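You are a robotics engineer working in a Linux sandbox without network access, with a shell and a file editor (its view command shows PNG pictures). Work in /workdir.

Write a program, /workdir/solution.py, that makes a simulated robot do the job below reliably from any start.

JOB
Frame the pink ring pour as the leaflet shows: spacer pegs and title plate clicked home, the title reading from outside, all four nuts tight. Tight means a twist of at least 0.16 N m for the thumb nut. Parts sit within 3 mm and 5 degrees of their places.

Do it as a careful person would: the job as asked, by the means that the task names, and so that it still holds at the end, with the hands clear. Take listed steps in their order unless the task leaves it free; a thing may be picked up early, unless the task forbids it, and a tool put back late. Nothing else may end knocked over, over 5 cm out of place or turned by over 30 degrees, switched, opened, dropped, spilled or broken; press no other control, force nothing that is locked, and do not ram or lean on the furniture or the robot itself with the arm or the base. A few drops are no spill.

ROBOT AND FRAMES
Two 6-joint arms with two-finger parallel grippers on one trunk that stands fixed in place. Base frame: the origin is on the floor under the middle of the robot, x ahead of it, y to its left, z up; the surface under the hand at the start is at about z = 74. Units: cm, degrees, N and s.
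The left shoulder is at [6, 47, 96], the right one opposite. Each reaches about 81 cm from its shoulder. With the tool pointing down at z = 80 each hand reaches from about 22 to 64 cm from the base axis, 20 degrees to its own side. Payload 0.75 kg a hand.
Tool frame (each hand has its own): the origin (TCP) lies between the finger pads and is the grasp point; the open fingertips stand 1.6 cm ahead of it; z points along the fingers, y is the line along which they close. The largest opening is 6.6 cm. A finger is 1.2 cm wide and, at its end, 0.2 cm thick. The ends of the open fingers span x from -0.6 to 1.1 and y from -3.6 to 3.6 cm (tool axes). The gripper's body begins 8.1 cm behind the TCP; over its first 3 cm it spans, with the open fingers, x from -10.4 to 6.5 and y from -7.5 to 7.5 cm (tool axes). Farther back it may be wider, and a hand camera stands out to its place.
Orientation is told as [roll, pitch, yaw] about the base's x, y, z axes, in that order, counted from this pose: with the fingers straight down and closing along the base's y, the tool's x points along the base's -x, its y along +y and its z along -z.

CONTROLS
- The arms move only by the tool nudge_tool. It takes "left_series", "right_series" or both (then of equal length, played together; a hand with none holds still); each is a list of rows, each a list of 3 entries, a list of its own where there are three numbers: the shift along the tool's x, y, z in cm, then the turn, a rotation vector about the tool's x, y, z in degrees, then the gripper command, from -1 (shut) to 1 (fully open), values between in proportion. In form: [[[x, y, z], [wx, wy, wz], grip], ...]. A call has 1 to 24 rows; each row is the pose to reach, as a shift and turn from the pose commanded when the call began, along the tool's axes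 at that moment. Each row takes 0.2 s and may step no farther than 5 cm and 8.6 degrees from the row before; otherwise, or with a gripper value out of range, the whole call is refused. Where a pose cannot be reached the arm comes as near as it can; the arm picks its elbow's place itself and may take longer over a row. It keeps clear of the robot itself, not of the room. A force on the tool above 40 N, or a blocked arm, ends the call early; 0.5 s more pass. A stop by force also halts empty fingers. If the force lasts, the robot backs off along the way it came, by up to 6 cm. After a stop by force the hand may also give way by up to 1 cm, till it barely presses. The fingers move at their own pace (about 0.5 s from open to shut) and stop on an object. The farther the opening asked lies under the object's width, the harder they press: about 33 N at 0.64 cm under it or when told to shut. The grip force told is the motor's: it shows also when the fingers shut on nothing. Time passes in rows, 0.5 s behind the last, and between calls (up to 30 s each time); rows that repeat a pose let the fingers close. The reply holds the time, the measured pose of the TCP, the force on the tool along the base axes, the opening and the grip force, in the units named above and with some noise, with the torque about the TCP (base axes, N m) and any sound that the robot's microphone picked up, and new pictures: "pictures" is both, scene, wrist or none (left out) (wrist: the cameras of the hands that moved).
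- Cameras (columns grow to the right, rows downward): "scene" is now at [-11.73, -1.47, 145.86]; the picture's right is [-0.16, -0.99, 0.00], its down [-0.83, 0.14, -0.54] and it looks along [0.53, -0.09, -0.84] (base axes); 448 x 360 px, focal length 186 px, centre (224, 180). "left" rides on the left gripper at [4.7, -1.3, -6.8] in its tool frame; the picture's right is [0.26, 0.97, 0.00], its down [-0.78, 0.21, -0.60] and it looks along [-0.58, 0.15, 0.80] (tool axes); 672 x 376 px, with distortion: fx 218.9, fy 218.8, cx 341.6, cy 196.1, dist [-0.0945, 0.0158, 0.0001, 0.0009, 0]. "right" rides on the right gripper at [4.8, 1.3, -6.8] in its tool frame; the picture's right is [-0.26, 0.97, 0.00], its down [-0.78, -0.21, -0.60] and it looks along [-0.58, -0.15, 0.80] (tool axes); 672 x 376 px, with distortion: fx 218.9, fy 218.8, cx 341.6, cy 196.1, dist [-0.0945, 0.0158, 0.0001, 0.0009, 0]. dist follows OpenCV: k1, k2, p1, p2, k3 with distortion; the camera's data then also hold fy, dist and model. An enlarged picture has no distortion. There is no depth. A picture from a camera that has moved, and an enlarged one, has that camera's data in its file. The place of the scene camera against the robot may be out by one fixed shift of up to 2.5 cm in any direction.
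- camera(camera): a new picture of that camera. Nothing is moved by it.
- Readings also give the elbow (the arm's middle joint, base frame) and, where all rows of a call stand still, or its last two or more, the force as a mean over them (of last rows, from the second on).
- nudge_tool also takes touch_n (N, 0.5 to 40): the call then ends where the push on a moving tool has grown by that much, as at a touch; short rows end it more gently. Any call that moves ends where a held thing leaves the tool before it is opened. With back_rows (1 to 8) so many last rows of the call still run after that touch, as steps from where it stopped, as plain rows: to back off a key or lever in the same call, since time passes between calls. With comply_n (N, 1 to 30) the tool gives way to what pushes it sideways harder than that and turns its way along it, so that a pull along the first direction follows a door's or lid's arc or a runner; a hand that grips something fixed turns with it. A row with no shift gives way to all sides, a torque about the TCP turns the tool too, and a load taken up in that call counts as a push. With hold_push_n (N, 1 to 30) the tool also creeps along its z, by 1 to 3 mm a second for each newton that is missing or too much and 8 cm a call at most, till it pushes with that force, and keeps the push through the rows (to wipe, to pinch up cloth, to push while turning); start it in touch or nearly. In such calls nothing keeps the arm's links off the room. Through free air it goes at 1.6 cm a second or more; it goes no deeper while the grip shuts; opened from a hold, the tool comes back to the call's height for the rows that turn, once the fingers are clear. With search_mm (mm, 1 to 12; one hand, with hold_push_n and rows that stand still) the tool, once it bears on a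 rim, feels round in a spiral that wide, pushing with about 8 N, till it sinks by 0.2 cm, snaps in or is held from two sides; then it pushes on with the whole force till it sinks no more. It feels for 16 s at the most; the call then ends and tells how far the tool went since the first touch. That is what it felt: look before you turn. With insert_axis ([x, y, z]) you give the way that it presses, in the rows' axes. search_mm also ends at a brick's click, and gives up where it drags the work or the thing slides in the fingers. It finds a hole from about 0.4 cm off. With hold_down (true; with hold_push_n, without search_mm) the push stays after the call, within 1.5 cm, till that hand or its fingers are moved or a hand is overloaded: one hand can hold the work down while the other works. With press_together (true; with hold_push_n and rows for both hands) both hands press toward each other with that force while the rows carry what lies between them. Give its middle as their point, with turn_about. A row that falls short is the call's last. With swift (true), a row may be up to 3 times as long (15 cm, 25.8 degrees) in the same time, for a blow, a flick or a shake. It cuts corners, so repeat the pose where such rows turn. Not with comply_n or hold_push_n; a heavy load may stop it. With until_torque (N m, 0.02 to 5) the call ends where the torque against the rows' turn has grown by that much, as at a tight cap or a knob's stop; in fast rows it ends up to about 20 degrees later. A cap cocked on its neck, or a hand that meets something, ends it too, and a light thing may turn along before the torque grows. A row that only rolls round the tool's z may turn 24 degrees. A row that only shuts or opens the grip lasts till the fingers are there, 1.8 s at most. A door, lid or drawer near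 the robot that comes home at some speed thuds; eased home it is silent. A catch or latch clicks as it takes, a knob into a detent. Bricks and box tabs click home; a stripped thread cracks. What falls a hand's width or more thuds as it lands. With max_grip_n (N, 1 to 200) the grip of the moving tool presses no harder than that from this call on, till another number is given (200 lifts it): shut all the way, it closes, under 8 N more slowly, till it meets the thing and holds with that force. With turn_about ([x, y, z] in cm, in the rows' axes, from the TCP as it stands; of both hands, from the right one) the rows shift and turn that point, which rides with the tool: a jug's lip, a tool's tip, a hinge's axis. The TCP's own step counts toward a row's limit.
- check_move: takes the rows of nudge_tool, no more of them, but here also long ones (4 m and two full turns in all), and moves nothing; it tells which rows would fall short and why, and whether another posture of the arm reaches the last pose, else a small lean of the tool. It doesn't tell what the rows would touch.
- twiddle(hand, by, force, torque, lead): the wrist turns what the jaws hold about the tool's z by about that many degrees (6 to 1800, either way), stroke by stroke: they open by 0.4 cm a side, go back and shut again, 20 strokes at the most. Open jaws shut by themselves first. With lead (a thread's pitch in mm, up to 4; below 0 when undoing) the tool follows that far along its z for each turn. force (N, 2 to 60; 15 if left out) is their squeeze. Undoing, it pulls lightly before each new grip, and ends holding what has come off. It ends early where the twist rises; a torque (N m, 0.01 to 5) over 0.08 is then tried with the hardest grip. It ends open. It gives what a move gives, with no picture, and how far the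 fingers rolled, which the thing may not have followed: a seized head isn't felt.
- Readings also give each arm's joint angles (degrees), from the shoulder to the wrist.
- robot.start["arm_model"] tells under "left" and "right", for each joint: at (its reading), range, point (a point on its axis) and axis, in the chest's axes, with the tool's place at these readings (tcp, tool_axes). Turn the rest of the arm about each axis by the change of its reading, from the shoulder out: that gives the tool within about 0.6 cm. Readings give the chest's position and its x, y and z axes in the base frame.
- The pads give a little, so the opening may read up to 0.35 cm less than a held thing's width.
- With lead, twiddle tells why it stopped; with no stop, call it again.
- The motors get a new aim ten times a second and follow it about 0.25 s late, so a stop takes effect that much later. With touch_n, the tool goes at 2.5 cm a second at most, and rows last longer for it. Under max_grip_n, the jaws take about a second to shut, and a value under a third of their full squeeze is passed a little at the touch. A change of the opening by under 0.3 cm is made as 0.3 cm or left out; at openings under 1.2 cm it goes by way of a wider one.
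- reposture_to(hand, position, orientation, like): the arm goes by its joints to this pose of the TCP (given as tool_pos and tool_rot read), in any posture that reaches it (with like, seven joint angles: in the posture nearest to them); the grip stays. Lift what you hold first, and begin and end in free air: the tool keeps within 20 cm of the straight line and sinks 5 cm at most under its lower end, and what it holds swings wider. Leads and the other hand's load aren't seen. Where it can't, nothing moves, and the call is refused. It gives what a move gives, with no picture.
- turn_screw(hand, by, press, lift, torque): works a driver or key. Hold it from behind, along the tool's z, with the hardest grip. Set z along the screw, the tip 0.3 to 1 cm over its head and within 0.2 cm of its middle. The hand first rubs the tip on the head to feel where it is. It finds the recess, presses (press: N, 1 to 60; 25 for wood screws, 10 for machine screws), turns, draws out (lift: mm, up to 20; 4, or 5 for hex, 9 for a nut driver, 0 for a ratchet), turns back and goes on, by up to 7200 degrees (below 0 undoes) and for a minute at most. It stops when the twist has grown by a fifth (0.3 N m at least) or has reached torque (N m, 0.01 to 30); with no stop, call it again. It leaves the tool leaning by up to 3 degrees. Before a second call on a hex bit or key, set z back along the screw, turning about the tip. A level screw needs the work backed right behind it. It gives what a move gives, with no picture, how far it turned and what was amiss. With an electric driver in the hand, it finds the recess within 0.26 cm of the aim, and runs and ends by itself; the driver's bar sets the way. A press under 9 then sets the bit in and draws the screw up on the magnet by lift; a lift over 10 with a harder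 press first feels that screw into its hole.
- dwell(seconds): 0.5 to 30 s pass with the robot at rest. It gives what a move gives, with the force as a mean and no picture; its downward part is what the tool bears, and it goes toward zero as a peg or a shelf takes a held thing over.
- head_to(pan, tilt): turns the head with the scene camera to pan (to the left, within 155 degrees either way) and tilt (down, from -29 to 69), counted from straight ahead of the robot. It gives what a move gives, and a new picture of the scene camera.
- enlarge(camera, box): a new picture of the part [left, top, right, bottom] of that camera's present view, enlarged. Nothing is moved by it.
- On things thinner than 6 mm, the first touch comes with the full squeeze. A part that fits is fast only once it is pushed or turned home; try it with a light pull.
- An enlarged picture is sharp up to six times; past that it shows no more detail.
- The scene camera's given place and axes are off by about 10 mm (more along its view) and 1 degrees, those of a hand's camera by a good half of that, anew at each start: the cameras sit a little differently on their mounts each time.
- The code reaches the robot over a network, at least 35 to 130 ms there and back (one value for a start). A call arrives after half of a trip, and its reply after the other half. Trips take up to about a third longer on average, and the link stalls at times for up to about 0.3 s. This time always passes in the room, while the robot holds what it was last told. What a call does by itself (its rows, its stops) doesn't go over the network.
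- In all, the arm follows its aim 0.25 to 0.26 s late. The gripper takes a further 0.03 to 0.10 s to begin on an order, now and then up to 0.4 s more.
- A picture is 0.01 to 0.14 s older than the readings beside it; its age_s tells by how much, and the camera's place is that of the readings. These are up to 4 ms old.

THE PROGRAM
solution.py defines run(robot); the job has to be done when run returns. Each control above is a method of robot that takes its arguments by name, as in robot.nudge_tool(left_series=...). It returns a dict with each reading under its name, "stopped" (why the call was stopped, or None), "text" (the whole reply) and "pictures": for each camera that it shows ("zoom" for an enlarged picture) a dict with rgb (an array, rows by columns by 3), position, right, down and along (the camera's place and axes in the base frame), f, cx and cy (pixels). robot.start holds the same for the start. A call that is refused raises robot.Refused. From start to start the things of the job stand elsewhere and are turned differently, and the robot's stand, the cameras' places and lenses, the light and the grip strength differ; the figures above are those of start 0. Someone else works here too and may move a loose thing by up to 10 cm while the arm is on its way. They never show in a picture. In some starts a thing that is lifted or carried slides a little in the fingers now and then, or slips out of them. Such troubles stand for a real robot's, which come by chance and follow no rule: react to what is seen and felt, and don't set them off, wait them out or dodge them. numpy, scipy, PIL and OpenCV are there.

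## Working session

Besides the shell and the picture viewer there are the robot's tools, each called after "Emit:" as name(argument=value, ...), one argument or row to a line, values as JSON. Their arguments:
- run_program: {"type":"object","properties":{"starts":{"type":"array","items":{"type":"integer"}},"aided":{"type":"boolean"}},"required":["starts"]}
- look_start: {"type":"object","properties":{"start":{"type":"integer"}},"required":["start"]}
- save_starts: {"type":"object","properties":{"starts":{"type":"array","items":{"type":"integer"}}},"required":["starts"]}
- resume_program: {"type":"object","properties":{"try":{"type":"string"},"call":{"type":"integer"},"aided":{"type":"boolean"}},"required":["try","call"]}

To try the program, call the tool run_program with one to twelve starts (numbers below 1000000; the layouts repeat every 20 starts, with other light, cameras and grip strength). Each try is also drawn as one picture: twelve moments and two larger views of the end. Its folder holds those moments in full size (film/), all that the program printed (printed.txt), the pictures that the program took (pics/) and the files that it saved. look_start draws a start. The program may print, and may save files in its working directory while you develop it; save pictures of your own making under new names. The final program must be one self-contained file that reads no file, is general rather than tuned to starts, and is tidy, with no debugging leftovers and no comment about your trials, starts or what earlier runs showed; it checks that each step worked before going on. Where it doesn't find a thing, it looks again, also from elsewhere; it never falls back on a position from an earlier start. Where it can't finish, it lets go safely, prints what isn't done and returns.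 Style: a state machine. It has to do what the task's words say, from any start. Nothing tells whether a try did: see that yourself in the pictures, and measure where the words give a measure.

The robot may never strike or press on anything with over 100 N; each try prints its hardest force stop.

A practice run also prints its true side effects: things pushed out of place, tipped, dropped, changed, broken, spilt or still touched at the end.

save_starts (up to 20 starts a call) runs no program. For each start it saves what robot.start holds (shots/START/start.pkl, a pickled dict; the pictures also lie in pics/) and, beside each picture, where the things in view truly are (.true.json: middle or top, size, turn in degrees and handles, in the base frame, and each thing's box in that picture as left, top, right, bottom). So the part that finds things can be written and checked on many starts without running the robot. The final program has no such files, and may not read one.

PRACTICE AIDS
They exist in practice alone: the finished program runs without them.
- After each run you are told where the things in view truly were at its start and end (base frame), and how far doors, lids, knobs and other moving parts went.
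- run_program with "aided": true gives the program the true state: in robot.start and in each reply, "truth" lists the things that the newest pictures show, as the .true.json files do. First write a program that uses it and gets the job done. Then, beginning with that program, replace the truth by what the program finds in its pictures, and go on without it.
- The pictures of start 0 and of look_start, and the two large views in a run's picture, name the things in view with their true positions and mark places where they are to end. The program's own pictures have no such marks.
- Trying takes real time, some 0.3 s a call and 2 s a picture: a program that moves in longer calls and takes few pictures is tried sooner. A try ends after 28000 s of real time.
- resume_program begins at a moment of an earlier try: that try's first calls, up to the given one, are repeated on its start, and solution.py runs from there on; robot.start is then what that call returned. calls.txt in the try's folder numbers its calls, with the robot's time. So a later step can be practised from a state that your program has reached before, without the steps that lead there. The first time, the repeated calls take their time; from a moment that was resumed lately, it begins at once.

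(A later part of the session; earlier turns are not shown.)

```bash
cd /workdir && cat src/e_survey.py src/f_finding.py src/g_bench.py
```

```text
# ---------------------------------------------------------------------------- finding the way around

TABLE_GUESS = 74.0
HEAD_AIMS = ((0, 50), (0, 42), (12, 50), (-12, 50))


class Overview:
    """The head camera. Its true pose is taken from its view of the frame back."""

    def __init__(self, robot):
        self.robot, self.correction, self.wide = robot, np.eye(4), None

    def look(self, T, low, high):
        """An enlarged picture of a level patch, given by its corners in the axes of T."""
        self.wide.camera = self.correction @ self.wide.told
        pixels = self.wide.pixels(apply(T, [(x, y, 0) for x in (low[0], high[0]) for y in (low[1], high[1])]))
        box = np.clip([pixels.min(0), pixels.max(0) + 1], 0, self.wide.rgb.shape[1::-1]).astype(int).ravel()
        picture = Picture(self.robot.enlarge(camera="scene", box=box.tolist())["pictures"]["zoom"])
        picture.camera = self.correction @ picture.told
        return picture

    def find_back(self):
        """Look for a dark square on lighter ground. Gives the frame back's pose as this camera has it."""
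        self.wide = Picture(self.robot.camera(camera="scene")["pictures"]["scene"])
        z = TABLE_GUESS + 1.7
        grid = np.stack(np.meshgrid(np.arange(20.0, 80), np.arange(-45.0, 46), [z], indexing="ij"), -1)[:, :, 0]
        light = np.log(self.wide.colours(grid).mean(-1) + 5)
        contrast = (cv2.blur(light, (29, 29)) - cv2.blur(light, (21, 21)))[12:-12, 12:-12]
        middle = grid[12:-12, 12:-12][np.unravel_index(contrast.argmax(), contrast.shape)]
        picture = self.look(flat(*middle), (-18, -18), (20, 18))
        fit = best_back(picture, flat(*middle), 30, (0, -5, 5, -12, 12))
        if fit.quality < 0.7:
            raise Setback("the frame back is not to be seen")
        return fit.pose


def best_back(picture, guess, reach, yaws):
    """Fit the bare frame back, freely in space, from a few first guesses."""
    best = None
    for yaw in yaws:
        start = slide_to_edges(picture, BACK, guess @ flat(0, 0, 0, yaw), reach, keep_level=False)
        fit = Fit([picture], BACK, start, (3, 3, 3, 5, 5, 5), (12, 8, 5, 3, 2, 2))
        if best is None or fit.quality > best.quality:
            best = fit
        if best.quality > 0.88:
            break
    return best


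class Calibration:
    """Finds the joints' zero errors, the hand cameras' seats and the frame back's pose from pictures of it."""

    VIEWS = 9
    SPREAD = np.array([3.0] * 6 + [0.5] * 3 + [0.6] * 3)
    NOISE = np.diag(np.array([0.06] * 3 + [0.15] * 3) ** 2)

    def __init__(self, arms, back):
        self.arms, self.views = arms, []
        self.first = np.r_[back[:2, 3], TABLE_GUESS + 1.7, yaw_of(back)]
        self.errors, self.back = np.zeros(28), flat(*self.first)

    def viewpoints(self, arm):
        """Reachable poses from which the hand sees the frame back, as unlike each other as they can be."""
        rng, centre, poses = np.random.default_rng(0), self.back[:3, 3], []
        outward = heading(centre - arm.shoulder)
        while len(poses) < 150:
            R = (lean(outward + rng.uniform(-50, 50), rng.choice([0, 0, 15, 30]))
                 @ rot_z(outward / 2 + rng.uniform(-80, 80)) @ TOOL_DOWN)
            sight = R @ [-0.4, 0, 0.92]
            T = pose(R, centre + [*rng.uniform(-6, 6, 2), 0] + sight / sight[2] * rng.uniform(11, 19))
            if arm.slack(T) > 8:
                poses.append(T)
        joints = np.array([arm.backward(T) for T in poses]) / [8, 15, 25, 20, 20, 50]
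        chosen = [int(np.argmax([T[2, 3] - tilt_of(T @ pose(TOOL_DOWN)) for T in poses]))]
        while len(chosen) < self.VIEWS:
            chosen.append(int(np.linalg.norm(joints[:, None] - joints[chosen], axis=2).min(1).argmax()))
        return [poses[i] for i in chosen[:1] + sorted(chosen[1:], key=lambda i: joints[i, 5])]

    def learn(self, arm):
        """Tells how many pictures could be used."""
        used = 0
        for goal in self.viewpoints(arm):
            arm.travel(goal, 0, rest=3)
            picture = arm.look()
            fit = best_back(picture, self.back, 64 if used == 0 else 30, (0, -4, 4, -8, 8))
            if fit.quality > 0.65 and fit.count > 80:
                weight = np.linalg.inv(np.linalg.cholesky(fit.spread + self.NOISE))
                self.views.append((arm, picture.joints, inverse(picture.camera) @ fit.pose, weight))
                self.solve()
                arm.goal, used = arm.tool(), used + 1
        return used

    def _take(self, errors):
        for arm, own in zip(self.arms, errors[:24].reshape(2, 12)):
            arm.offsets, arm.mount = own[:6].copy(), MOUNTS[arm.name] @ twist(own[6:])
        self.errors, self.back = errors, flat(*(self.first + errors[24:]))

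    def _misses(self, errors):
        self._take(errors)
        misses = [weight @ twist_of(inverse(self.back) @ arm.forward(joints + arm.offsets) @ arm.mount @ seen)
                  for arm, joints, seen, weight in self.views]
        return np.concatenate(misses + [errors / np.r_[self.SPREAD, self.SPREAD, 2, 2, 1, 2]])

    def solve(self):
        self._take(least_squares(self._misses, self.errors, loss="soft_l1", f_scale=2.5, max_nfev=12).x)


# ---------------------------------------------------------------------------- finding the parts

class Map:
    """Some pictures redrawn as a map of the work board, true for things at one height above it.

    `red`, `blue` and `light` are logarithmic, and counted from the board's own colour.
    """

    STEP = 0.2

    def __init__(self, pictures, board, height, others):
        xs, ys = np.arange(-20.6, 17, self.STEP), np.arange(-52, 52, self.STEP)
        local = np.stack(np.meshgrid(xs, ys, [height], indexing="ij"), -1)[:, :, 0]
        self.points, self.yaw, self.before_leaflet = apply(board, local), yaw_of(board), local[..., 0] < 15
        colour, nearest = np.ones(local.shape, np.float32), np.full(local.shape[:2], np.inf)
        for picture in pictures:
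            off_centre = abs(picture.pixels(self.points) / picture.rgb.shape[1::-1] - 0.5).max(-1)
            better = picture.shows(self.points) & (off_centre < nearest)
            better[better] = picture.unblocked(self.points[better], others, 0.3)
            colour[better], nearest[better] = picture.colours(self.points)[better], off_centre[better]
        self.seen, logs = nearest < np.inf, np.log(colour + 3)
        layers = np.stack([logs[..., 0] - logs[..., 1], logs[..., 2] - logs[..., 1], logs[..., 1]], -1)
        ground = layers[self.seen & (abs(local[..., 0] + 2) < 15) & (abs(local[..., 1]) < 37)]
        if len(ground) > 100:
            ground = ground[ground[:, 2] > np.percentile(ground[:, 2], 90) - 0.8]
            blueness = ground[:, 1] - ground[:, 0]
            layers -= np.median(ground[blueness >= np.percentile(blueness, 65)], 0)
        self.red, self.blue, self.light = np.moveaxis(layers, -1, 0)

    def like(self, red, blue, spread):
        return np.exp(-((self.red - red) ** 2 + (self.blue - blue) ** 2) / spread ** 2) * self.seen

    def brass(self):
        return np.clip(-self.blue - 1.5 * self.red, 0, 0.4) / 0.4 * (self.red > 0.12) * (self.light > -1) * self.seen

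    def patches(self, field, length, width, least, rim=0.0, clear=0.8):
        """The poses of patches of this size that a field fills, best first. What lies round them counts against."""
        span = np.arange(-length / 2 - 2, length / 2 + 2.1, self.STEP)
        xs, ys = np.meshgrid(span - span.mean(), span - span.mean(), indexing="ij")
        angles, scores = [0] if length == width else np.arange(-90, 90, 60 / length), []

        def off_axis(x, y, angle):
            along, across = np.tensordot(rot_z(-angle)[:2, :2], [x, y], 1)
            return np.hypot(np.maximum(abs(along) - (length - width) / 2, 0), across) - width / 2

        for angle in angles:
            off = off_axis(xs, ys, angle)
            inner, outer = off <= 0, abs(off - clear - 0.4) < 0.4
            kernel = inner / inner.sum() - rim * outer / outer.sum()
            scores.append(cv2.filter2D(field.astype(np.float32), -1, kernel, borderType=cv2.BORDER_CONSTANT))
        best, score, found = np.argmax(scores, 0), np.max(scores, 0), []
        while score.max() > least and len(found) < 8:
            place = np.unravel_index(score.argmax(), score.shape)
            point, yaw = self.points[place], angles[best[place]] + self.yaw
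            found.append(flat(*point, yaw))
            x, y, _ = np.moveaxis(self.points - point, -1, 0)
            score[off_axis(x, y, yaw) < 0.7 * width] = 0
        return found

    def small_things(self, back):
        """Pegs, nuts and the plate, each where it would be if it stood upright on the board."""
        brass = self.brass()
        nuts = self.patches((brass > 0.75) * 1.0, 1.8, 1.8, 0.42, 1.5)
        for T in nuts:
            brass[np.linalg.norm(self.points - T[:3, 3], axis=-1) < 1.7] = 0
        plates = [T @ flat(0, 0, 0, 90) for T in self.patches(np.minimum(brass / 0.45, 1), 5.4, 1.2, 0.25, 0.7)[:1]]
        white = self.like(0.1, -0.1, 0.075) * (self.light > -0.4)
        white[abs(apply(inverse(back), self.points)[..., :2]).max(-1) < 7] *= 0.72  # the grommets are white too
        pegs = self.patches(white * self.before_leaflet, 2.2, 2.2, 0.4, 1.0)
        return [Thing(kind, shift(z=kind.rest - 1) @ T) for kind, found in ((PEGS, pegs), (NUTS, nuts), (PLATES, plates))
                for T in found]


def find_painting(pictures, board, others):
    chart = Map(pictures, board, 4.2, others)
    pink = (chart.red + 0.6 * chart.blue > 0.27) * chart.seen
    fits = []
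    for T in chart.patches(pink, 15, 15, 0.3)[:1]:
        picture = facing(pictures, T)
        for yaw in (0, -8, 8, -18, 18, -30, 30):
            guess = slide_to_edges(picture, PAINTING, T @ flat(0, 0, -1.8, yaw), 24, others)
            fits.append(Fit([picture], PAINTING, guess, (2, 2, 0.1, 0.5, 0.5, 8), others=others))
    best = max(fits, key=lambda fit: fit.quality, default=None)
    return [Thing(PAINTINGS, best.pose)] if best and best.quality > 0.45 else []


def find_rails(pictures, board, others):
    chart, rails = Map(pictures, board, RAIL_HEIGHT, others), []
    for T in chart.patches(chart.like(0.32, -0.48, 0.11), 19, 2.2, 0.45, 0.2, 1.4):
        picture, fits = facing(pictures, T), []
        for shape in (LOWER_RAIL, UPPER_RAIL):
            for along in (-1.5, 1.5):
                guess = slide_to_edges(picture, shape, T @ shift(along, 0, -RAIL_HEIGHT), 12, others)
                fits.append((Fit([picture], shape, guess, (2, 2, 0.15, 4, 0.5, 4), (6, 4, 3, 2), others), shape))
        fit, shape = max(fits, key=lambda pair: pair[0].quality)
        if fit.quality > 0.66 and all(abs(apply(inverse(rail.pose), fit.pose[:3, 3])[1]) > 2 for rail in rails):
            kind = UPPER_RAILS if shape is UPPER_RAIL else DRILLED_RAILS if is_drilled(picture, fit.pose) else LOWER_RAILS
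            rails.append(Thing(kind, fit.pose))
    return rails


def is_drilled(picture, T):
    """Whether a rail has the plate's two dark holes in its top."""
    patch = np.stack(np.meshgrid(np.linspace(-0.7, 0.7, 15), np.linspace(-0.7, 0.7, 15), [RAIL_HEIGHT]), -1)[:, :, 0]
    lights = [picture.colours(apply(T, patch + [x, 0, 0])).mean(-1) for x in (-1.8, 1.8)]
    return all(light.min() < 0.72 * np.median(light) for light in lights)


def facing(pictures, T):
    """The picture that has a place nearest its middle."""
    return min(pictures, key=lambda picture: abs(picture.pixels(T[:3, 3]) / picture.rgb.shape[1::-1] - 0.5).max())


def legibility(picture, T):
    """How much the plate's face looks like its title, read the right way round."""
    face = np.stack(np.meshgrid(np.arange(0.45, -0.5, -0.05), np.arange(2.7, -2.75, -0.05), [0], indexing="ij"), -1)
    ink = -picture.colours(apply(T, face[:, :, 0])).mean(-1)
    return cv2.matchTemplate(ink, np.repeat(TITLE, 2, 0), cv2.TM_CCOEFF_NORMED).max()


def examine(thing, view, others, freedom=None):
    """Fit a thing to a hand's view of it: a wide picture and, for a small thing, an enlarged one."""
    kind, wide, freedom = thing.kind, view[0], thing.kind.lying if freedom is None else freedom
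    scale = wide.focal[0] / np.linalg.norm(thing.pose[:3, 3] - wide.camera[:3, 3])
    upright = levelled(thing.pose, thing.pose[2, 3])
    fits = []
    for guess in ([thing.pose] if tilt_of(thing.pose) > 2 else []) + [upright @ tilt for tilt in kind.tilts]:
        guess = slide_to_edges(wide, kind.shape, guess, int(1.6 * scale), others, keep_level=not kind.small)
        fits.append(Fit([wide], kind.shape, guess, freedom, (6, 4, 3, 2, 2), others))
    fits = sorted(fits, key=lambda fit: -fit.quality)[:3]
    fits = [Fit(view[-1:] if kind.small else view, kind.shape, fit.pose, freedom, (12, 8, 5, 3, 3), others) for fit in fits]
    if kind is PLATES:
        for fit in fits:
            fit.pose = max(fit.pose, fit.pose @ flat(0, 0, 0, 180), key=lambda T: legibility(view[-1], T))
            fit.quality = min(fit.quality + 0.1, legibility(view[-1], fit.pose) + 0.1)
    return max(fits, key=lambda fit: fit.quality)


# ---------------------------------------------------------------------------- what lies where

PIVOT, SWEEP = (1.4, 1.3), 15.6  # where on the board the frame can be turned, and the radius that this takes


class Bench:
    """What is known of the work board: the frame, which of its seats are filled, and the loose things."""

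    def __init__(self, overview, back, seen_back):
        self.overview = overview
        self.home = self.back = self.seen_back = back
        self.filled, self.loose = [], []
        overview.correction = back @ inverse(seen_back)
        self.board = back @ shift(z=-BACK_HEIGHT)
        self._find_board()

    def _fit_board(self, pictures, freedom, least):
        """The board's pose, if it is found, from at least so many guesses round where it was."""
        fits = []
        for x, y in sorted(np.ndindex(9, 9), key=lambda step: np.hypot(step[0] - 4, step[1] - 4)):
            guess = self.board @ shift(2.5 * (x - 4), 2.5 * (y - 4))
            fits.append(Fit(pictures, BOARD + RACKS, guess, freedom, (16, 12, 8, 5, 3, 2), [(SLAB, self.back)]))
            best = max(fits, key=lambda fit: fit.quality)
            if best.quality > 0.6 and len(fits) >= least:
                return best.pose
        return None

    def _find_board(self):
        """Fit the board. Being wide, it also tells the head camera's slant better than the frame back does."""
        pictures = self._tiles()
        board = self._fit_board(pictures, (3, 3, 1, 2, 2, 3), 1)
        if board is not None:
            guess = slide_to_edges(pictures[1], BACK, board @ levelled(inverse(board) @ self.back, BACK_HEIGHT), 12)
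            change = self.back @ inverse(Fit(pictures, BACK, guess, (2, 2, 0.01, 0.01, 0.01, 3)).pose)
            self.board = levelled(change @ board, self.board[2, 3])
            self.overview.correction = change @ self.overview.correction

    def _tiles(self):
        return [self.overview.look(self.board @ shift(z=1), (-21, y - 17), (17, y + 17)) for y in (-31, 0, 31)]

    def frame(self):
        """The shape of the frame as far as it is built."""
        parts = [SEATS[i] for i in self.filled]
        hidden = PAINTING_SEAT in parts
        return SLAB + STUDS + ([] if hidden else GROMMETS) + [
            solid.placed(seat.pose) for seat in parts if not (hidden and seat.kind is PEGS) for solid in seat.kind.shape]

    def open_seats(self, seats):
        return [seat for seat in seats if SEATS.index(seat) not in self.filled]

    def fill(self, seat):
        self.filled.append(SEATS.index(seat))

    def ground(self):
        return [(BOARD + TABLE, self.board), (SLAB, self.back)]

    def obstacles(self, but=None):
        return ([(RACKS + BARS + LEAFLET, self.board), (self.frame()[len(SLAB):], self.back)]
                + [thing.solid() for thing in self.loose if thing is not but])

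    def screens(self, but=None):
        """What may hide a thing from a camera."""
        return [(RACKS, self.board), (self.frame(), self.back)] + [
            thing.solid() for thing in self.loose if thing is not but and not thing.kind.small]

    def station(self, yaw):
        """The frame's pose on the spot where it can be turned."""
        return flat(*apply(self.board, (*PIVOT, BACK_HEIGHT)), yaw)

    def drawn_out(self, station, azimuth, farthest):
        """The frame's pose when it is drawn from a station in some direction, as far as there is room."""
        rim = np.array([(x, y, -0.7) for x in np.linspace(-11, 11, 23) for y in np.linspace(-11, 11, 23)
                        if max(abs(x), abs(y)) > 10.9])
        poses = [shift(*rot_z(azimuth) @ [way, 0, 0]) @ station for way in range(farthest + 1)]
        others = [(RACKS + BARS, self.board)] + [thing.solid() for thing in self.loose
                                                 if self.sweep_gap(thing.kind, thing.pose) > 0.1]
        rims = np.array([apply(T, rim) for T in poses])
        blocked = (least_gap(rims, others) < 0.9) | (apply(inverse(self.board), rims)[..., 0].min(1) < BOARD[0].low[0])
        return poses[max(np.r_[blocked, True].argmax() - 1, 0)]

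    def sweep_gap(self, kind, T):
        return np.hypot(*(apply(T, kind.footprint) - self.station(0)[:3, 3])[:, :2].T).min() - SWEEP

    def free_spots(self, thing):
        """Level places on the board for a thing, clear of the other things and of the turning frame."""
        kind = thing.kind
        yaws = (0,) if len(kind.turns) > 2 else range(0, 360 // len(kind.turns), 45)
        spots = [self.board @ flat(x, y, kind.rest, yaw)
                 for x in np.arange(-16.4, 9, 2.4) for y in np.arange(-35, 36, 1.5) for yaw in yaws]
        feet = np.array([apply(T, kind.footprint) for T in spots])
        local = apply(inverse(self.board), feet)[..., :2]
        inside = (local > BOARD[0].low[:2] + 0.6) & (local < BOARD[0].high[:2] - 0.6)
        clear = least_gap(feet, self.obstacles(thing) + [(SLAB, self.back), (SLAB, self.home)]) > 1.3
        return [T for T, free in zip(spots, inside.all((1, 2)) & clear) if free and self.sweep_gap(kind, T) > 1]

    def watch(self, arm=None, others=()):
        """Find the frame with the head's camera: first where it was, then farther and farther off.

        Gives the picture, or None if the frame is not to be seen in it.
        """
        picture = self.overview.look(shift(*self.back[:3, 3]), (-16, -17), (20, 17))
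        picture.blockers = [(hand_solids(arm.width) + [HOUSING], arm.tool())] if arm else []
        shape, freedom = self.frame(), (1.5, 1.5, 0.02, 0.1, 0.1, 3)
        best = Fit([picture], shape, self.back, freedom, others=others)
        tries = [(0.76, 24, yaw) for yaw in (0, -5, 5, -12, 12)] + [(0.6, 130, yaw) for yaw in range(-42, 43, 7)]
        for enough, reach, yaw in tries:
            if best.quality < enough:
                guess = slide_to_edges(picture, shape, self.back @ flat(0, 0, 0, yaw), reach, others)
                best = max(best, Fit([picture], shape, guess, freedom, others=others),
                           key=lambda fit: fit.quality * (fit.count > 100))
        if best.quality < 0.55 or best.count <= 100:
            return None
        self.back = self.seen_back = levelled(best.pose, self.home[2, 3])
        return picture

    def locate(self, arm, wide, others=()):
        """Find where the frame is for a hand, in its picture. Gives the head's pictures of it, tied to that view."""
        picture, shape = self.watch(arm, others), self.frame()
        fits = [Fit([wide], shape, guess, (0.3, 0.3, 0.1, 0.3, 0.3, 0.6), others=others)
                for guess in (self.back, slide_to_edges(wide, shape, self.back, 14, others))]
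        fits = [fit for fit in fits if fit.quality > 0.45 and near(fit.pose, self.back, 0.6 if picture else 2, 2.5)]
        self.seen_back = max(fits, key=lambda fit: fit.quality).pose if fits else self.back
        if picture is None:
            return []
        picture.camera = self.seen_back @ inverse(self.back) @ picture.camera
        return [picture]

    def things(self, kind):
        return [thing for thing in self.loose if thing.kind is kind]

    def spot_things(self, pictures):
        """The loose things in some pictures, as far as seats are open for them."""
        built, found = [(self.frame()[len(SLAB):], self.back)], []
        if self.open_seats([PAINTING_SEAT]):
            found += find_painting(pictures, self.board, built)
        if self.open_seats(LOWER_SEATS + UPPER_SEATS):
            found += find_rails(pictures, self.board, [(RACKS, self.board), (self.frame(), self.back)]
                                + [thing.solid() for thing in found])
        hiding = built + [thing.solid() for thing in found]
        found += Map(pictures, self.board, 1.0, hiding).small_things(self.back)
        return [thing for thing in found if any(seat.kind is thing.kind for seat in self.open_seats(SEATS))]

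    def survey(self):
        """Find the frame and the board, and list the loose things, with the head's camera."""
        if self.watch() is None:
            raise Setback("the frame is not to be seen")
        pictures = self._tiles()
        board = self._fit_board(pictures, (3, 3, 0.02, 0.1, 0.1, 3), 9)
        if board is not None:
            self.board = levelled(board, self.board[2, 3])
        self.loose = self.spot_things(pictures)
```

```bash
cd /workdir && cat src/h_hands.py src/i_turning.py
```

```text
# ---------------------------------------------------------------------------- taking and setting down

CARRY_HEIGHT = 85.5


class Way:
    """How an arm takes a thing and where it brings it: a tool pose, and the pose of the thing at the end."""

    def __init__(self, cost, arm, thing, width, pick, target):
        self.cost, self.arm, self.thing, self.width, self.pick, self.target = cost, arm, thing, width, pick, target


def cheapest(ways):
    return min(filter(None, ways), key=lambda way: way.cost, default=None)


class Hands:
    """The skills that all parts need: choosing a grip, taking a part, and bringing it over its place.

    One hand works at a time. `arm` is that one, `thing` what it holds, and `held` that thing's pose in the tool.
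    `failures` are tool poses at which something went wrong, so that the next try is made in another way.
    """

    def __init__(self, arms, bench):
        self.arms, self.bench, self.arm = arms, bench, arms[0]
        self.thing, self.held, self.failures = None, None, []

    # choosing

    def doubt(self, T):
        """A cost for the failures at or near a tool pose."""
        tip = T @ shift(*TIP)
        return sum(1 + 3 * (angle_between(T, F) < 35) for F in self.failures if distance(tip, F @ shift(*TIP)) < 2.5)

    @contextmanager
    def trying(self, T):
        """Count a setback in what follows as a failure at this tool pose."""
        self.failures.append(T)
        yield
        self.failures.pop()

    def costs(self, arm, tools, width, thing):
        """The cost of each of some tool poses: awkward joints, and fingers close to other things."""
        costs, spare = np.array([arm.strain(T) for T in tools]), thing.kind.spare
        usable = np.flatnonzero(costs < np.inf)
        if len(usable):
            hand = np.r_[hand_points(width + spare), hand_points(width)[:12]]
            points = np.array([apply(tools[i], hand) for i in usable])
            gap = least_gap(points, self.bench.obstacles(thing), spare - 0.3)
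            floor = least_gap(points, self.bench.ground(), 0.3)
            crowding = 12 * (spare - 0.3 - gap) ** 2 + 8 * (0.3 - floor)
            costs[usable] += np.where((gap < -0.15) | (floor < -0.05), np.inf, crowding)
            costs[usable] += [self.doubt(tools[i]) for i in usable]
        return costs

    def way(self, arm, thing, place, holds):
        """The best way for this arm to bring a thing to a place (None: only to take it), if there is one."""
        kind, best = thing.kind, None
        for own_cost, width, hold in sorted(holds, key=lambda hold: hold[0]):
            limit = best.cost if best else np.inf
            if own_cost > limit:
                break
            picks = [thing.pose @ spin @ hold for spin in kind.turns]
            costs = self.costs(arm, picks, width, thing) + [angle_between(arm.goal, T) / 200 for T in picks]
            cost, pick, target = own_cost + costs.min(), picks[costs.argmin()], None
            if place is not None and cost < limit:
                costs = self.costs(arm, [shift(z=0.2) @ place @ spin @ hold for spin in kind.turns], width, thing)
                cost, target = cost + costs.min(), place @ kind.turns[costs.argmin()] @ hold @ inverse(pick) @ thing.pose
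            if cost < limit:
                best = Way(cost, arm, thing, width, pick, target)
        return best

    def best_way(self, thing, place, holds):
        return cheapest(self.way(arm, thing, place, holds) for arm in self.arms)

    def best_spot(self, thing, place=None):
        """Where to put a thing down so that it is out of the way, and easily brought to a place from there."""
        kind, best = thing.kind, (np.inf, None)
        first = self.best_way(thing, None, kind.holds)
        if first is None:
            return best
        arms = [first.arm] + ([] if place is None else [min(self.arms, key=lambda arm: arm.stretch(place @ holding(UP)))])

        def bother(T):
            return sum(np.hypot(*(T[:3, 3] - arm.shoulder)[:2]) ** 4 for arm in arms) / 50 ** 4 + distance(T, thing.pose) / 40

        for tried, spot in enumerate(sorted(self.bench.free_spots(thing), key=bother)[:40]):
            if tried >= 24 // len(kind.turns) + 2 and best[0] < 8:
                break
            there = self.best_way(thing, spot, kind.holds)
            onward = there and self.best_way(Thing(kind, spot), place, kind.mounting)
            if onward and max(there.cost, onward.cost) < best[0]:
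                best = max(there.cost, onward.cost), spot
        return best

    # looking

    def use(self, arm):
        """Get the other arm out of the way."""
        self.arm = arm
        for other in self.arms:
            if other is not arm:
                other.park()

    def go(self, goal, height=CARRY_HEIGHT):
        self.arm.travel(goal, height if distance(self.arm.goal, goal) > 4 else 0, rest=3)

    def look_from(self, point, away, arms=None):
        """Bring a hand's camera to see a point, with the tool `away` from it."""
        options = []
        for arm in arms or self.arms:
            outward = heading(point - arm.shoulder)
            for tilt in (0, 12, 24, 36):
                for spin in range(-90, 91, 30):
                    R = lean(outward, tilt) @ rot_z(outward + spin) @ TOOL_DOWN
                    T = pose(R, point - away * R[:, 2])
                    options.append((arm.strain(T) + tilt / 12 + self.doubt(T) + 2 * (arm is not self.arm), arm, T))
        cost, arm, T = min(options, key=lambda option: option[0])
        if cost == np.inf:
            raise Setback("no hand can look there")
        self.use(arm)
        self.go(T)
        return arm.look()

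    def view(self, wide, thing):
        if not thing.kind.small:
            return [wide]
        return [wide, self.arm.look_closer(wide, thing.pose[:3, 3], thing.kind.size + 1.5)]

    # taking

    def fetch(self, thing, place, holds):
        """Take a thing so that it can be brought to a place. Gives its pose there, or None if no hand can do that."""
        way = self.best_way(thing, place, holds)
        for looks in range(3):
            if way is None:
                break
            self.use(way.arm)
            self.arm.set_opening(min(way.width + thing.kind.spare + 1, WIDEST))
            with self.trying(way.pick):
                self.go(way.pick @ shift(z=-6))
                fit = examine(thing, self.view(self.arm.look(), thing), self.bench.screens(thing))
                if fit.quality < 0.6:
                    raise Setback(f"the {thing.kind.name} is not where it was seen")
            thing.pose = fit.pose
            before, way = way, self.best_way(thing, place, holds)
            if way and way.arm is before.arm and (looks == 2 or angle_between(before.pick, way.pick) < 20):
                self.arm.set_opening(way.width + thing.kind.spare)
                if angle_between(before.pick, way.pick) > 8:
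                    self.go(way.pick @ shift(z=-4))
                self.grasp(way.pick, way.width, thing.kind.name)
                self.lift(thing, inverse(self.arm.tool()) @ thing.pose, shift(z=2) @ way.pick)
                return way.target
        return None

    def reach_round(self, goal, name):
        self.arm.move(goal @ shift(z=-1.7), 1.2, rest=2)
        if self.arm.line_up(goal, axis=-goal[:3, 2], tolerance=0.12, spin_tolerance=2) > 0.45:
            raise Setback(f"the fingers do not get down round the {name}")

    def shut_on(self, width, name):
        self.arm.open_to(0)
        if abs(self.arm.width - width + 0.12) > 0.3:
            raise Setback(f"the fingers missed the {name}")

    def grasp(self, goal, width, name):
        with self.trying(goal):
            self.reach_round(goal, name)
            self.shut_on(width, name)

    def lift(self, thing, held, goal):
        self.thing, self.held = thing, held
        self.bench.loose.remove(thing)
        self.arm.move(goal, 0.9)

    def check_hold(self, view):
        """See how the thing sits in the fingers. Tells whether it could be seen there."""
        thing, kind = self.thing, self.thing.kind
        fit = Fit(view[-1:] if kind.small else view, kind.shape, thing.pose, kind.held, (12, 8, 5, 3, 3))
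        if fit.quality < 0.65:
            fit = max(fit, examine(thing, view, (), 3 * np.array(kind.held)), key=lambda fit: fit.quality)
        if fit.quality >= 0.5:
            thing.pose, self.held = fit.pose, inverse(view[0].tool) @ fit.pose
        return fit.quality >= 0.5

    # bringing

    def carry(self, target, height):
        """Carry the thing to a height over its target. Gives the hand's view of it."""
        clear = CARRY_HEIGHT + (2.5 if self.thing.kind is PAINTINGS else 0)
        self.go(shift(z=height) @ target @ inverse(self.held), clear)
        self.thing.pose = self.arm.tool() @ self.held
        return self.view(self.arm.look(), self.thing)

    def hover(self, place, height):
        """Carry the thing to above a place on the frame, and measure both afresh. Gives the true target and the view."""
        bench = self.bench
        for _ in range(2):
            expected = bench.back
            view = self.carry(expected @ place, height)
            overhead = bench.locate(self.arm, view[0], [self.thing.solid()])
            if near(expected, bench.back, 1.5, 5):
                break
        if not self.check_hold(view if self.thing.kind.small else view + overhead):
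            raise Setback(f"the {self.thing.kind.name} is not to be seen in the fingers")
        return bench.seen_back @ place, view

    def height_over(self, target):
        """How far the fingertips are above where they will be when the thing is at its target."""
        return apply(self.arm.tool(), TIP)[2] - apply(target @ inverse(self.held), TIP)[2]

    def bring(self, target, height, step=0.5):
        """Move the held thing to a height over its target."""
        self.arm.move(shift(z=height) @ target @ inverse(self.held), step, rest=2)

    def line_up(self, target, height, point=(0, 0, 0), spin_tolerance=1.5):
        """Ease the held thing down to a height over its target, with one point of it right over its place."""
        self.bring(target, max(self.height_over(target) - 0.35, height + 0.3))
        self.arm.line_up(shift(z=height) @ target @ inverse(self.held), apply(self.held, point),
                         spin_tolerance=spin_tolerance)

    def feel_down(self, target, until, rubbing):
        """Lower the held thing to a height over its target, and rub it about where it catches. Gives its height."""
        arm, height, stuck = self.arm, self.height_over(target), 0
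        while height > until and stuck < 3:
            if rubbing or stuck:
                arm.rub(0.35 + 0.15 * stuck, 0.35)
            else:
                arm.move(shift(z=-0.5) @ arm.goal, 0.2, rest=1)
            before, height = height, self.height_over(target)
            stuck = stuck + 1 if height > before - 0.17 else 0
        return height

    def let_go(self):
        arm, spare = self.arm, self.thing.kind.spare
        self.thing = None
        if arm.brace.any():
            arm.push(np.zeros(3), rest=0)
        arm.open_to(arm.width + spare + 0.1)
        arm.withdraw()

    def set_down(self, target):
        thing = self.thing
        self.check_hold(self.carry(target, 1.4))
        self.line_up(target, 0.25, spin_tolerance=5)
        self.bring(target, -0.3, 0.25)
        self.let_go()
        thing.pose = target
        self.bench.loose.append(thing)

    def put_down(self):
        """Set the held thing on the nearest free spot that its present hold allows."""
        thing, arm = self.thing, self.arm
        for spot in sorted(self.bench.free_spots(thing), key=lambda T: distance(T, arm.goal) + 9 * arm.stretch(T @ holding(UP))):
            targets = [spot @ spin for spin in thing.kind.turns]
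            costs = self.costs(arm, [shift(z=0.2) @ T @ inverse(self.held) for T in targets], arm.width, thing)
            if costs.min() < 5:
                return self.set_down(targets[costs.argmin()])
        raise Setback(f"there is no room for the {thing.kind.name}")


# ---------------------------------------------------------------------------- turning the frame

class Turner:
    """The frame's far side is out of reach, so the frame is turned on the board by one of its mounted rails."""

    def __init__(self, hands):
        self.hands, self.bench = hands, hands.bench
        self.dead_ends = []  # places of seats to which no part could be brought

    def seat_cost(self, seat, back, fetching):
        """How awkward it is to fill a seat while the frame lies at `back`. `fetching` has each arm's cost for that."""
        best = np.inf
        for arm, fetch in zip(self.hands.arms, fetching):
            if arm.stretch(back @ seat.pose @ holding(UP)) < 6:
                tools = [(cost, back @ seat.pose @ spin @ hold) for cost, _, hold in seat.kind.mounting
                         for spin in seat.kind.turns]
                best = min(best, fetch + min(cost + arm.strain(T) + arm.stretch(T) for cost, T in tools))
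        return best

    def fetching(self, kind):
        """What it costs each arm to get a part of some kind, at worst by way of the other arm."""
        ways = [cheapest(self.hands.way(arm, thing, None, kind.mounting) for thing in self.bench.things(kind))
                for arm in self.hands.arms]
        return [min(way.cost / 2 if way else np.inf, 4 + kind.size / 8) for way in ways]

    def plan(self, seats):
        """The frame pose from which to fill the next of some seats, and that seat. A second one in reach counts too."""
        bench, options = self.bench, []
        fetching = {kind: self.fetching(kind) for kind in {seat.kind for seat in seats}}
        stations = [bench.station(yaw_of(bench.home) + yaw) for yaw in range(0, 360, 15)]
        stations += [bench.drawn_out(T, *way) for T in stations for way in ((130, 8), (-130, 8), (-100, 14))]
        for back in [bench.back] + (stations + [bench.home] if self.handles() else []):
            costs = np.array([self.seat_cost(seat, back, fetching[seat.kind]) for seat in seats])
            costs += [4 * sum(near(back @ seat.pose, T, 2.5, 15) for T in self.dead_ends) for seat in seats]
            swing = wrap(yaw_of(back) - yaw_of(bench.back))
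            effort = 0 if back is bench.back else 2.5 + abs(swing) / 90 + 0.1 * (swing > 0) + distance(back, stations[0]) / 10
            options.append((costs.min() + effort + np.minimum(np.sort(costs)[1:2], 4).sum() / 2, back, seats[costs.argmin()]))
        return min(options, key=lambda option: option[0])[1:]

    def handles(self):
        return [seat for seat in LOWER_SEATS + UPPER_SEATS if not self.bench.open_seats([seat])]

    def route(self, goal):
        """Poses of the frame, close together, from where it is to a goal."""
        start, poses = self.bench.back, []
        big_turn = angle_between(start, goal) > 10
        corners = [start] + ([self.bench.station(yaw_of(T)) for T in (start, goal)] if big_turn else []) + [goal]
        for a, b in zip(corners, corners[1:]):
            n = int(max(distance(a, b) / 0.7, angle_between(a, b) / 4)) + 1
            poses += [between(a, b, (i + 1) / n) for i in range(n)]
        return poses

    def in_the_way(self):
        """The things that the turning frame would hit, but for those that were looked for there in vain."""
        return [thing for thing in self.bench.loose if self.bench.sweep_gap(thing.kind, thing.pose) < 0.1
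                and sum(distance(thing.pose, T @ shift(*TIP)) < 2.5 for T in self.hands.failures) < 2]

    def _best_grip(self, route):
        """The arm, the rail and the hold (in the frame's axes) that get farthest along a route, and how far that is."""
        bench, best = self.bench, (-np.inf, None)
        for seat in self.handles():
            if seat.kind is DRILLED_RAILS and not bench.open_seats([PLATE_SEAT]):
                holds = [hold for hold in seat.kind.holds if abs(apply(hold[2], TIP)[0]) > 4]
            else:
                holds = seat.kind.holds
            grips = [(cost, seat.pose @ spin @ hold) for cost, _, hold in holds for spin in seat.kind.turns]
            for arm in self.hands.arms:
                costs = self.hands.costs(arm, [bench.back @ grip for _, grip in grips], 2.4, Thing(seat.kind, None))
                for (own_cost, grip), cost in zip(grips, costs):
                    n = 0
                    while cost < np.inf and n < len(route) and arm.slack(route[n] @ grip) > 9:
                        n += 1
                    score = 0.6 * n + 4 * (n == len(route)) - cost - own_cost / 2
                    if n > 1 and score > best[0]:
                        best = score, arm, seat, grip, n
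        if best[1] is None:
            raise Setback("no hand can turn the frame")
        return best[1:]

    def _lead(self, poses):
        """Lead the gripped frame through a few poses. Tells whether it followed.

        The rail twists between the fingers, so the hold is taken afresh from where the head last saw the frame.
        """
        arm, bench = self.hands.arm, self.bench
        path = [T @ inverse(bench.back) @ arm.goal for T in poses]
        if min(map(arm.slack, path)) < 3:
            return False
        carried = inverse(arm.tool()) @ bench.back
        arm.follow(path, rest=1)
        bench.back = levelled(arm.tool() @ carried, bench.home[2, 3])
        bench.watch(arm)
        return near(bench.back, poses[-1], 1.8, 12)

    def drag(self, goal):
        """Take the frame toward a goal, as far as one grip allows."""
        hands, bench, route = self.hands, self.bench, self.route(goal)
        arm, seat, grip, count = self._best_grip(route)
        hands.use(arm)
        arm.set_opening(2.4 + seat.kind.spare)
        hands.go(bench.back @ grip @ shift(z=-4))
        expected = bench.back
        bench.locate(arm, arm.look())
        if not near(expected, bench.back, 1.5, 5):
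            return
        hands.grasp(bench.seen_back @ grip, 2.4, "rail")
        arm.move(shift(z=0.25) @ arm.goal)
        cuts = [0, *range(2, count, 4), count]
        if all(self._lead(route[a:b]) for a, b in zip(cuts, cuts[1:])):
            for _ in range(2):
                if not near(bench.back, route[count - 1], 0.6, 2.5):
                    self._lead([between(bench.back, route[count - 1], share) for share in (0.5, 1)])
        along = seat.pose[:3, 0]
        slip = (apply(inverse(bench.back) @ arm.tool(), TIP) - apply(grip, TIP)) @ along
        arm.move(bench.back @ shift(*slip * along + seat.outward(0.45)) @ grip, 0.5, rest=1)
        arm.open_to(2.4 + seat.kind.spare)
        arm.withdraw(4)
        bench.watch(arm)
```

```bash
cd /workdir && cat src/j_fitting.py
```

```text
# ---------------------------------------------------------------------------- fitting the parts

TIGHT, SNUG = 0.26, 0.1  # N m
PITCH, STROKE, NUT_OPENING = 0.1, 138, 3.6
DRAWING_OUT = ((6.2, -0.3, 23, 0.3, 2), (7.2, -0.4, 26, 0.4, 0), (8.6, -0.3, 33, 0.4, 0), (9.6, 6.2, 33, 1.5, 0))


def edgewise(y, z, pitch, skew, width=WIDEST):
    """The tool pose that points at the picture's left edge and has its lower fingertip at (0, y, z)."""
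    R = turn((pitch, 0, 0)) @ rot_z(skew) @ turn((90, 0, 0))
    return pose(R, np.array([0, y, z + 1.5 * R[2, 0]]) - R @ (TIP - [0, width / 2, 0]))


def propped(angle):
    """The picture with its left edge raised, and the rim of its right edge against the pegs' cones."""
    return shift(0, -5.45, 0) @ twist([0, 0, 0, angle, 0, 0]) @ shift(0, 5.55, 0)


class Fitter:
    """Puts each kind of part on its seat and makes it fast. `fast` tells whether the last one clicked or got tight."""

    def __init__(self, hands):
        self.hands, self.bench = hands, hands.bench
        self.fast, self.torque, self.skew = False, TIGHT, 0

    def insert(self, place):
        """Bring the held part into its place on the frame. Tells whether it went in; if so, it has been let go."""
        self.fast, self.torque = False, TIGHT
        skills = {PEGS: self._insert_peg, PLATES: self._insert_plate, NUTS: self._start_nut, PAINTINGS: self._insert_painting}
        return skills.get(self.hands.thing.kind, self._insert_rail)(place)

    def measure(self, seat, wide):
        """Where the part on a seat is, in that seat's axes, as seen by a hand. None if it is not there."""
        hands, bench, kind = self.hands, self.bench, seat.kind
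        thing = Thing(kind, bench.back @ seat.pose)
        overhead = bench.locate(hands.arm, wide, [thing.solid()])
        place = thing.pose = bench.seen_back @ seat.pose
        view = hands.view(wide, thing)
        if kind.small or kind is PAINTINGS:
            fit = examine(thing, view, bench.screens())
        else:
            fits = [Fit(view + overhead, kind.shape, shift(z=z) @ place, (0.1, 0.1, 0.3, 1, 2, 0.5), others=bench.screens())
                    for z in (0, 1.3)]
            fit = max(fits, key=lambda fit: fit.quality)
        if fit.quality < 0.5:
            return None
        return min((inverse(place) @ fit.pose @ spin for spin in kind.turns), key=lambda T: abs(yaw_of(T)))

    # pegs and plate

    def _click(self, point):
        """Push harder and harder, until the part snaps in."""
        arm = self.hands.arm
        arm.heard.clear()
        for force in (5, 10, 14, 18, 22, 26):
            arm.push(-force * UP, point)
            self.fast = "snap" in " ".join(arm.heard)
            if self.fast:
                break

    def _push_in(self, target, pins):
        """Feel the pins, whose tips are at a point of the held part, into their holes and click them home."""
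        hands = self.hands
        hands.line_up(target, 1.05, pins)
        hands.bring(target, 0.75, 0.25)
        hands.arm.rub(0.22, 0.4)
        self._click(apply(hands.held, pins))
        if self.fast or hands.height_over(target) < 0.4:
            hands.let_go()
            return True
        hands.arm.push(np.zeros(3), rest=0)
        return False

    def _insert_peg(self, place):
        return self._push_in(self.hands.hover(place, 1.9)[0], (0, 0, -1.5))

    def _insert_plate(self, place):
        """The rail has play on its studs, so its holes are measured on their own."""
        hands, seat = self.hands, LOWER_SEATS[0].pose
        _, view = hands.hover(place, 2.4)
        rail = Fit(view, LOWER_RAIL[:1] + PLATE_HOLES, self.bench.seen_back @ seat, (0.05, 0.05, 0.01, 0.05, 0.05, 0.2),
                   (8, 5, 3, 3), [hands.thing.solid()])
        return self._push_in(rail.pose @ inverse(seat) @ place, (0, 0, -1.1))

    def _best_tool(self, tools, width, kind):
        """Choose an arm and one of some tool poses, each given with a cost of its own. Gives its index."""
        hands = self.hands
        costs = np.array([hands.costs(arm, [T for _, T in tools], width, Thing(kind, None)) + [cost for cost, _ in tools]
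                          + 2 * (arm is not hands.arm) for arm in hands.arms])
        if costs.min() == np.inf:
            raise Setback(f"no hand reaches the {kind.name} on the frame")
        arm, index = np.unravel_index(costs.argmin(), costs.shape)
        hands.use(hands.arms[arm])
        return index

    def press_plate(self, seen):
        """Press the plate home with the shut fingertips."""
        tools = [(abs(tilt) / 8, seen @ holding((0, 0, abs(tilt) / 100), spin, tilt))
                 for spin in range(0, 360, 30) for tilt in (-24, -12, 0, 12, 24)]
        goal, arm = tools[self._best_tool(tools, 0, PLATES)][1], self.hands.arm
        arm.set_opening(0)
        self.hands.go(shift(z=2) @ goal)
        arm.line_up(shift(z=0.25) @ goal)
        arm.move(shift(z=-0.3) @ goal, 0.25, rest=2)
        self._click(TIP)
        arm.push(np.zeros(3), rest=0)
        arm.set_opening(3)
        arm.withdraw(7)

    # rails

    def _insert_rail(self, place):
        """Thread the rail onto its studs, and slide it down bearing outward, so that the laps pass each other."""
        hands = self.hands
        lap = hands.thing.kind.shape[1].low[2]
        top = STUD_TOP - lap
        target, _ = hands.hover(place, top + 1.3)
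        hands.line_up(target, top + 0.25, (0, 0, lap), 0.25)
        if hands.feel_down(target, top - 0.7, True) > top - 0.5:
            return False
        outward = shift(*self.bench.back[:3, :3] @ unit(place[:3, 3]) * 0.4)
        hands.arm.move(outward @ hands.arm.goal)
        if hands.feel_down(outward @ target, 0.15, False) > 0.45:
            return False
        hands.let_go()
        return True

    # nuts

    def _start_nut(self, place):
        """Set the nut on its stud, and give it a first half turn."""
        hands, arm = self.hands, self.hands.arm
        target, _ = hands.hover(place, 2.3)
        hands.line_up(target, 1.35, (0, 0, -1.2))
        hands.bring(target, 0.45, 0.2)
        if hands.height_over(target) > 0.7:
            arm.rub(0.25, 0.1)
        if hands.height_over(target) > 0.9:
            return False
        hold, room = inverse(target) @ arm.goal, 155 - arm.wrist_roll()
        arm.follow([target @ flat(0, 0, -PITCH * angle / 360, -angle) @ hold for angle in np.arange(0, min(room, 200), 8)], 1)
        hands.let_go()
        return True

    def tighten(self, nut, height):
        """Run a nut down stroke by stroke, from a height over its seat, and turn it slowly once it is snug."""
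        hands, place = self.hands, levelled(nut, nut[2, 3] - height)
        tools = [(0, place @ flat(0, 0, 0.1, yaw) @ NUT_GRIP) for yaw in range(0, 360, 45)]
        goal, arm = tools[self._best_tool(tools, 2.0, NUTS)][1], hands.arm
        goal = goal @ flat(0, 0, 0, -arm.side * arm.joints_for(goal)[5])
        arm.set_opening(NUT_OPENING)
        hands.go(shift(z=2.2) @ goal)
        with hands.trying(goal):
            hands.reach_round(goal, NUTS.name)
        arm.relax()
        for _ in range(12):
            if height > 0.12:
                arm.roll_to(-STROKE)
            place, centred = self._centre_on_nut(place, height)
            if not centred:
                break
            start = arm.wrist_roll()
            hands.shut_on(2.0, NUTS.name)
            snug = arm.roll_to(STROKE, 23 if height > 0.3 else 11.5, until_torque=SNUG)
            height = max(height - PITCH * (arm.wrist_roll() - start) / 360, 0.13)
            arm.open_to(NUT_OPENING)
            if snug:
                self._last_turn()
                break
        arm.withdraw()

    def _centre_on_nut(self, place, height):
        """Keep the open fingers round the nut, which takes the frame along if it is gripped askew."""
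        arm = self.hands.arm
        fit = Fit([arm.look()], NUT, shift(z=height) @ place, (0.3, 0.3, 0.1, 1, 1, 0.1), (6, 4, 3, 2))
        if fit.quality > 0.6:
            place = flat(*fit.pose[:2, 3], place[2, 3])
        grip = np.array([0, 0, 1.2])
        miss = (place[:3, 3] - apply(arm.tool(), grip)) * [1, 1, 0]
        if 0.1 < np.linalg.norm(miss) < 0.6:
            arm.shift_by_wrist(grip, miss)
        over_rail = apply(arm.tool(), TIP)[2] - place[2, 3] + 1.2
        return place, np.linalg.norm(miss) < 0.6 and 0.1 < over_rail < 0.75

    def _last_turn(self):
        arm = self.hands.arm
        if arm.wrist_roll() > 60:
            arm.roll_to(60)
        self.hands.shut_on(2.0, NUTS.name)
        self.fast = arm.roll_to(arm.wrist_roll() + 70, 3, until_torque=self.torque)
        self.torque = max(self.torque - 0.03, 0.2)
        arm.open_to(NUT_OPENING)

    # the picture

    def _best_skew(self, arm, origin):
        """How far askew the hand must come so as to reach both the picture and its place."""
        place = self.bench.back @ PAINTING_SEAT.pose
        ways = [(origin, (9.8, 1.6, 21)), (origin, (5.2, -0.9, 20))] + [(place, way[:3]) for way in DRAWING_OUT]
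        return max((0, 5, 10, 15), key=lambda skew: min(9, *(arm.slack(T @ edgewise(*way, skew)) for T, way in ways)))

    def take_painting(self, thing):
        """The picture is wider than the hand opens, so the left hand takes it by its edge, from the side."""
        hands, arm = self.hands, self.hands.arms[0]
        arm.set_opening(WIDEST)
        fit = examine(thing, [hands.look_from(apply(thing.pose, (0, 2, 1.8)), 12, [arm])], ())
        if fit.quality < 0.6:
            hands.failures.append(arm.goal)
            raise Setback("the picture is not where it was seen")
        T = thing.pose = levelled(fit.pose, fit.pose[2, 3])
        skew = self.skew = self._best_skew(arm, T)
        arm.travel(T @ edgewise(9.8, 1.6, 21, skew), CARRY_HEIGHT + 2.5, rest=2)
        arm.line_up(T @ edgewise(9.2, -0.85, 20, skew), TIP - [0, WIDEST / 2, 0], tolerance=0.2, spin_tolerance=3)
        arm.move(T @ edgewise(5.2, -0.9, 20, skew), 0.8, rest=2)
        for width in (5.2, 3.8, 2.6, 0):
            arm.open_to(width)
        if abs(arm.width - 1.75) > 0.4:
            raise Setback("the fingers missed the picture")
        hands.lift(thing, inverse(edgewise(4.85, 0.9, 0, skew, 0)), shift(z=4.8) @ arm.goal)

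    def _insert_painting(self, place):
        target, _ = self.hands.hover(place @ propped(19), 4.4)
        self.hands.line_up(target, 1.3, (0, -5.55, 0), 0.8)
        self.lay_painting(target @ inverse(propped(19)))
        return True

    def lay_painting(self, place):
        """Set the picture's right edge down, lower its left edge, and draw the lower finger out from under it."""
        hands, arm = self.hands, self.hands.arm
        hands.bring(place @ propped(19), 0, 0.3)
        lower, higher = (apply(place @ propped(angle), (0, 5.5, 0.9)) for angle in (12, 19))
        arm.move(shift(*lower - higher) @ arm.goal, 0.3, rest=2)
        hands.thing = None
        for width in (2.4, 3.2, 4.2, 5.4, WIDEST):
            arm.open_to(width)
        for y, z, pitch, step, rest in DRAWING_OUT:
            arm.move(place @ edgewise(y, z, pitch, self.skew), step, rest)

    def nudge_painting(self, seen):
        """Push the edge that stands out most to its place, so that the picture drops over the cones."""
        place, pushes = self.bench.seen_back @ PAINTING_SEAT.pose, []
        for side in (flat(0, 0, 0, yaw) for yaw in range(0, 360, 90)):
            for point in ((7.6, -4.5, 0), (7.6, 0, 0), (7.6, 4.5, 0)):
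                excess, _, rise = apply(inverse(place @ side) @ seen @ side, point) - point
                pushes += [(abs(tilt) / 12 + abs(point[1]) / 20 - 12 * excess, excess, place @ side,
                            holding((7.75, point[1], max(rise, 0) + 0.9), spin, tilt))
                           for spin in (-90, 90) for tilt in (-24, -12, 0, 12, 24)]
        _, excess, side, touch = pushes[self._best_tool([(cost, side @ touch) for cost, _, side, touch in pushes], 0, PLATES)]
        arm, start = self.hands.arm, side @ shift(excess + 0.7) @ touch
        arm.set_opening(0)
        self.hands.go(shift(z=3) @ start)
        arm.line_up(start, tolerance=0.15, spin_tolerance=4)
        arm.move(side @ shift(-0.15) @ touch, 0.15, rest=3)
        arm.move(side @ shift(0.6) @ touch, 0.4)
        arm.withdraw()
```

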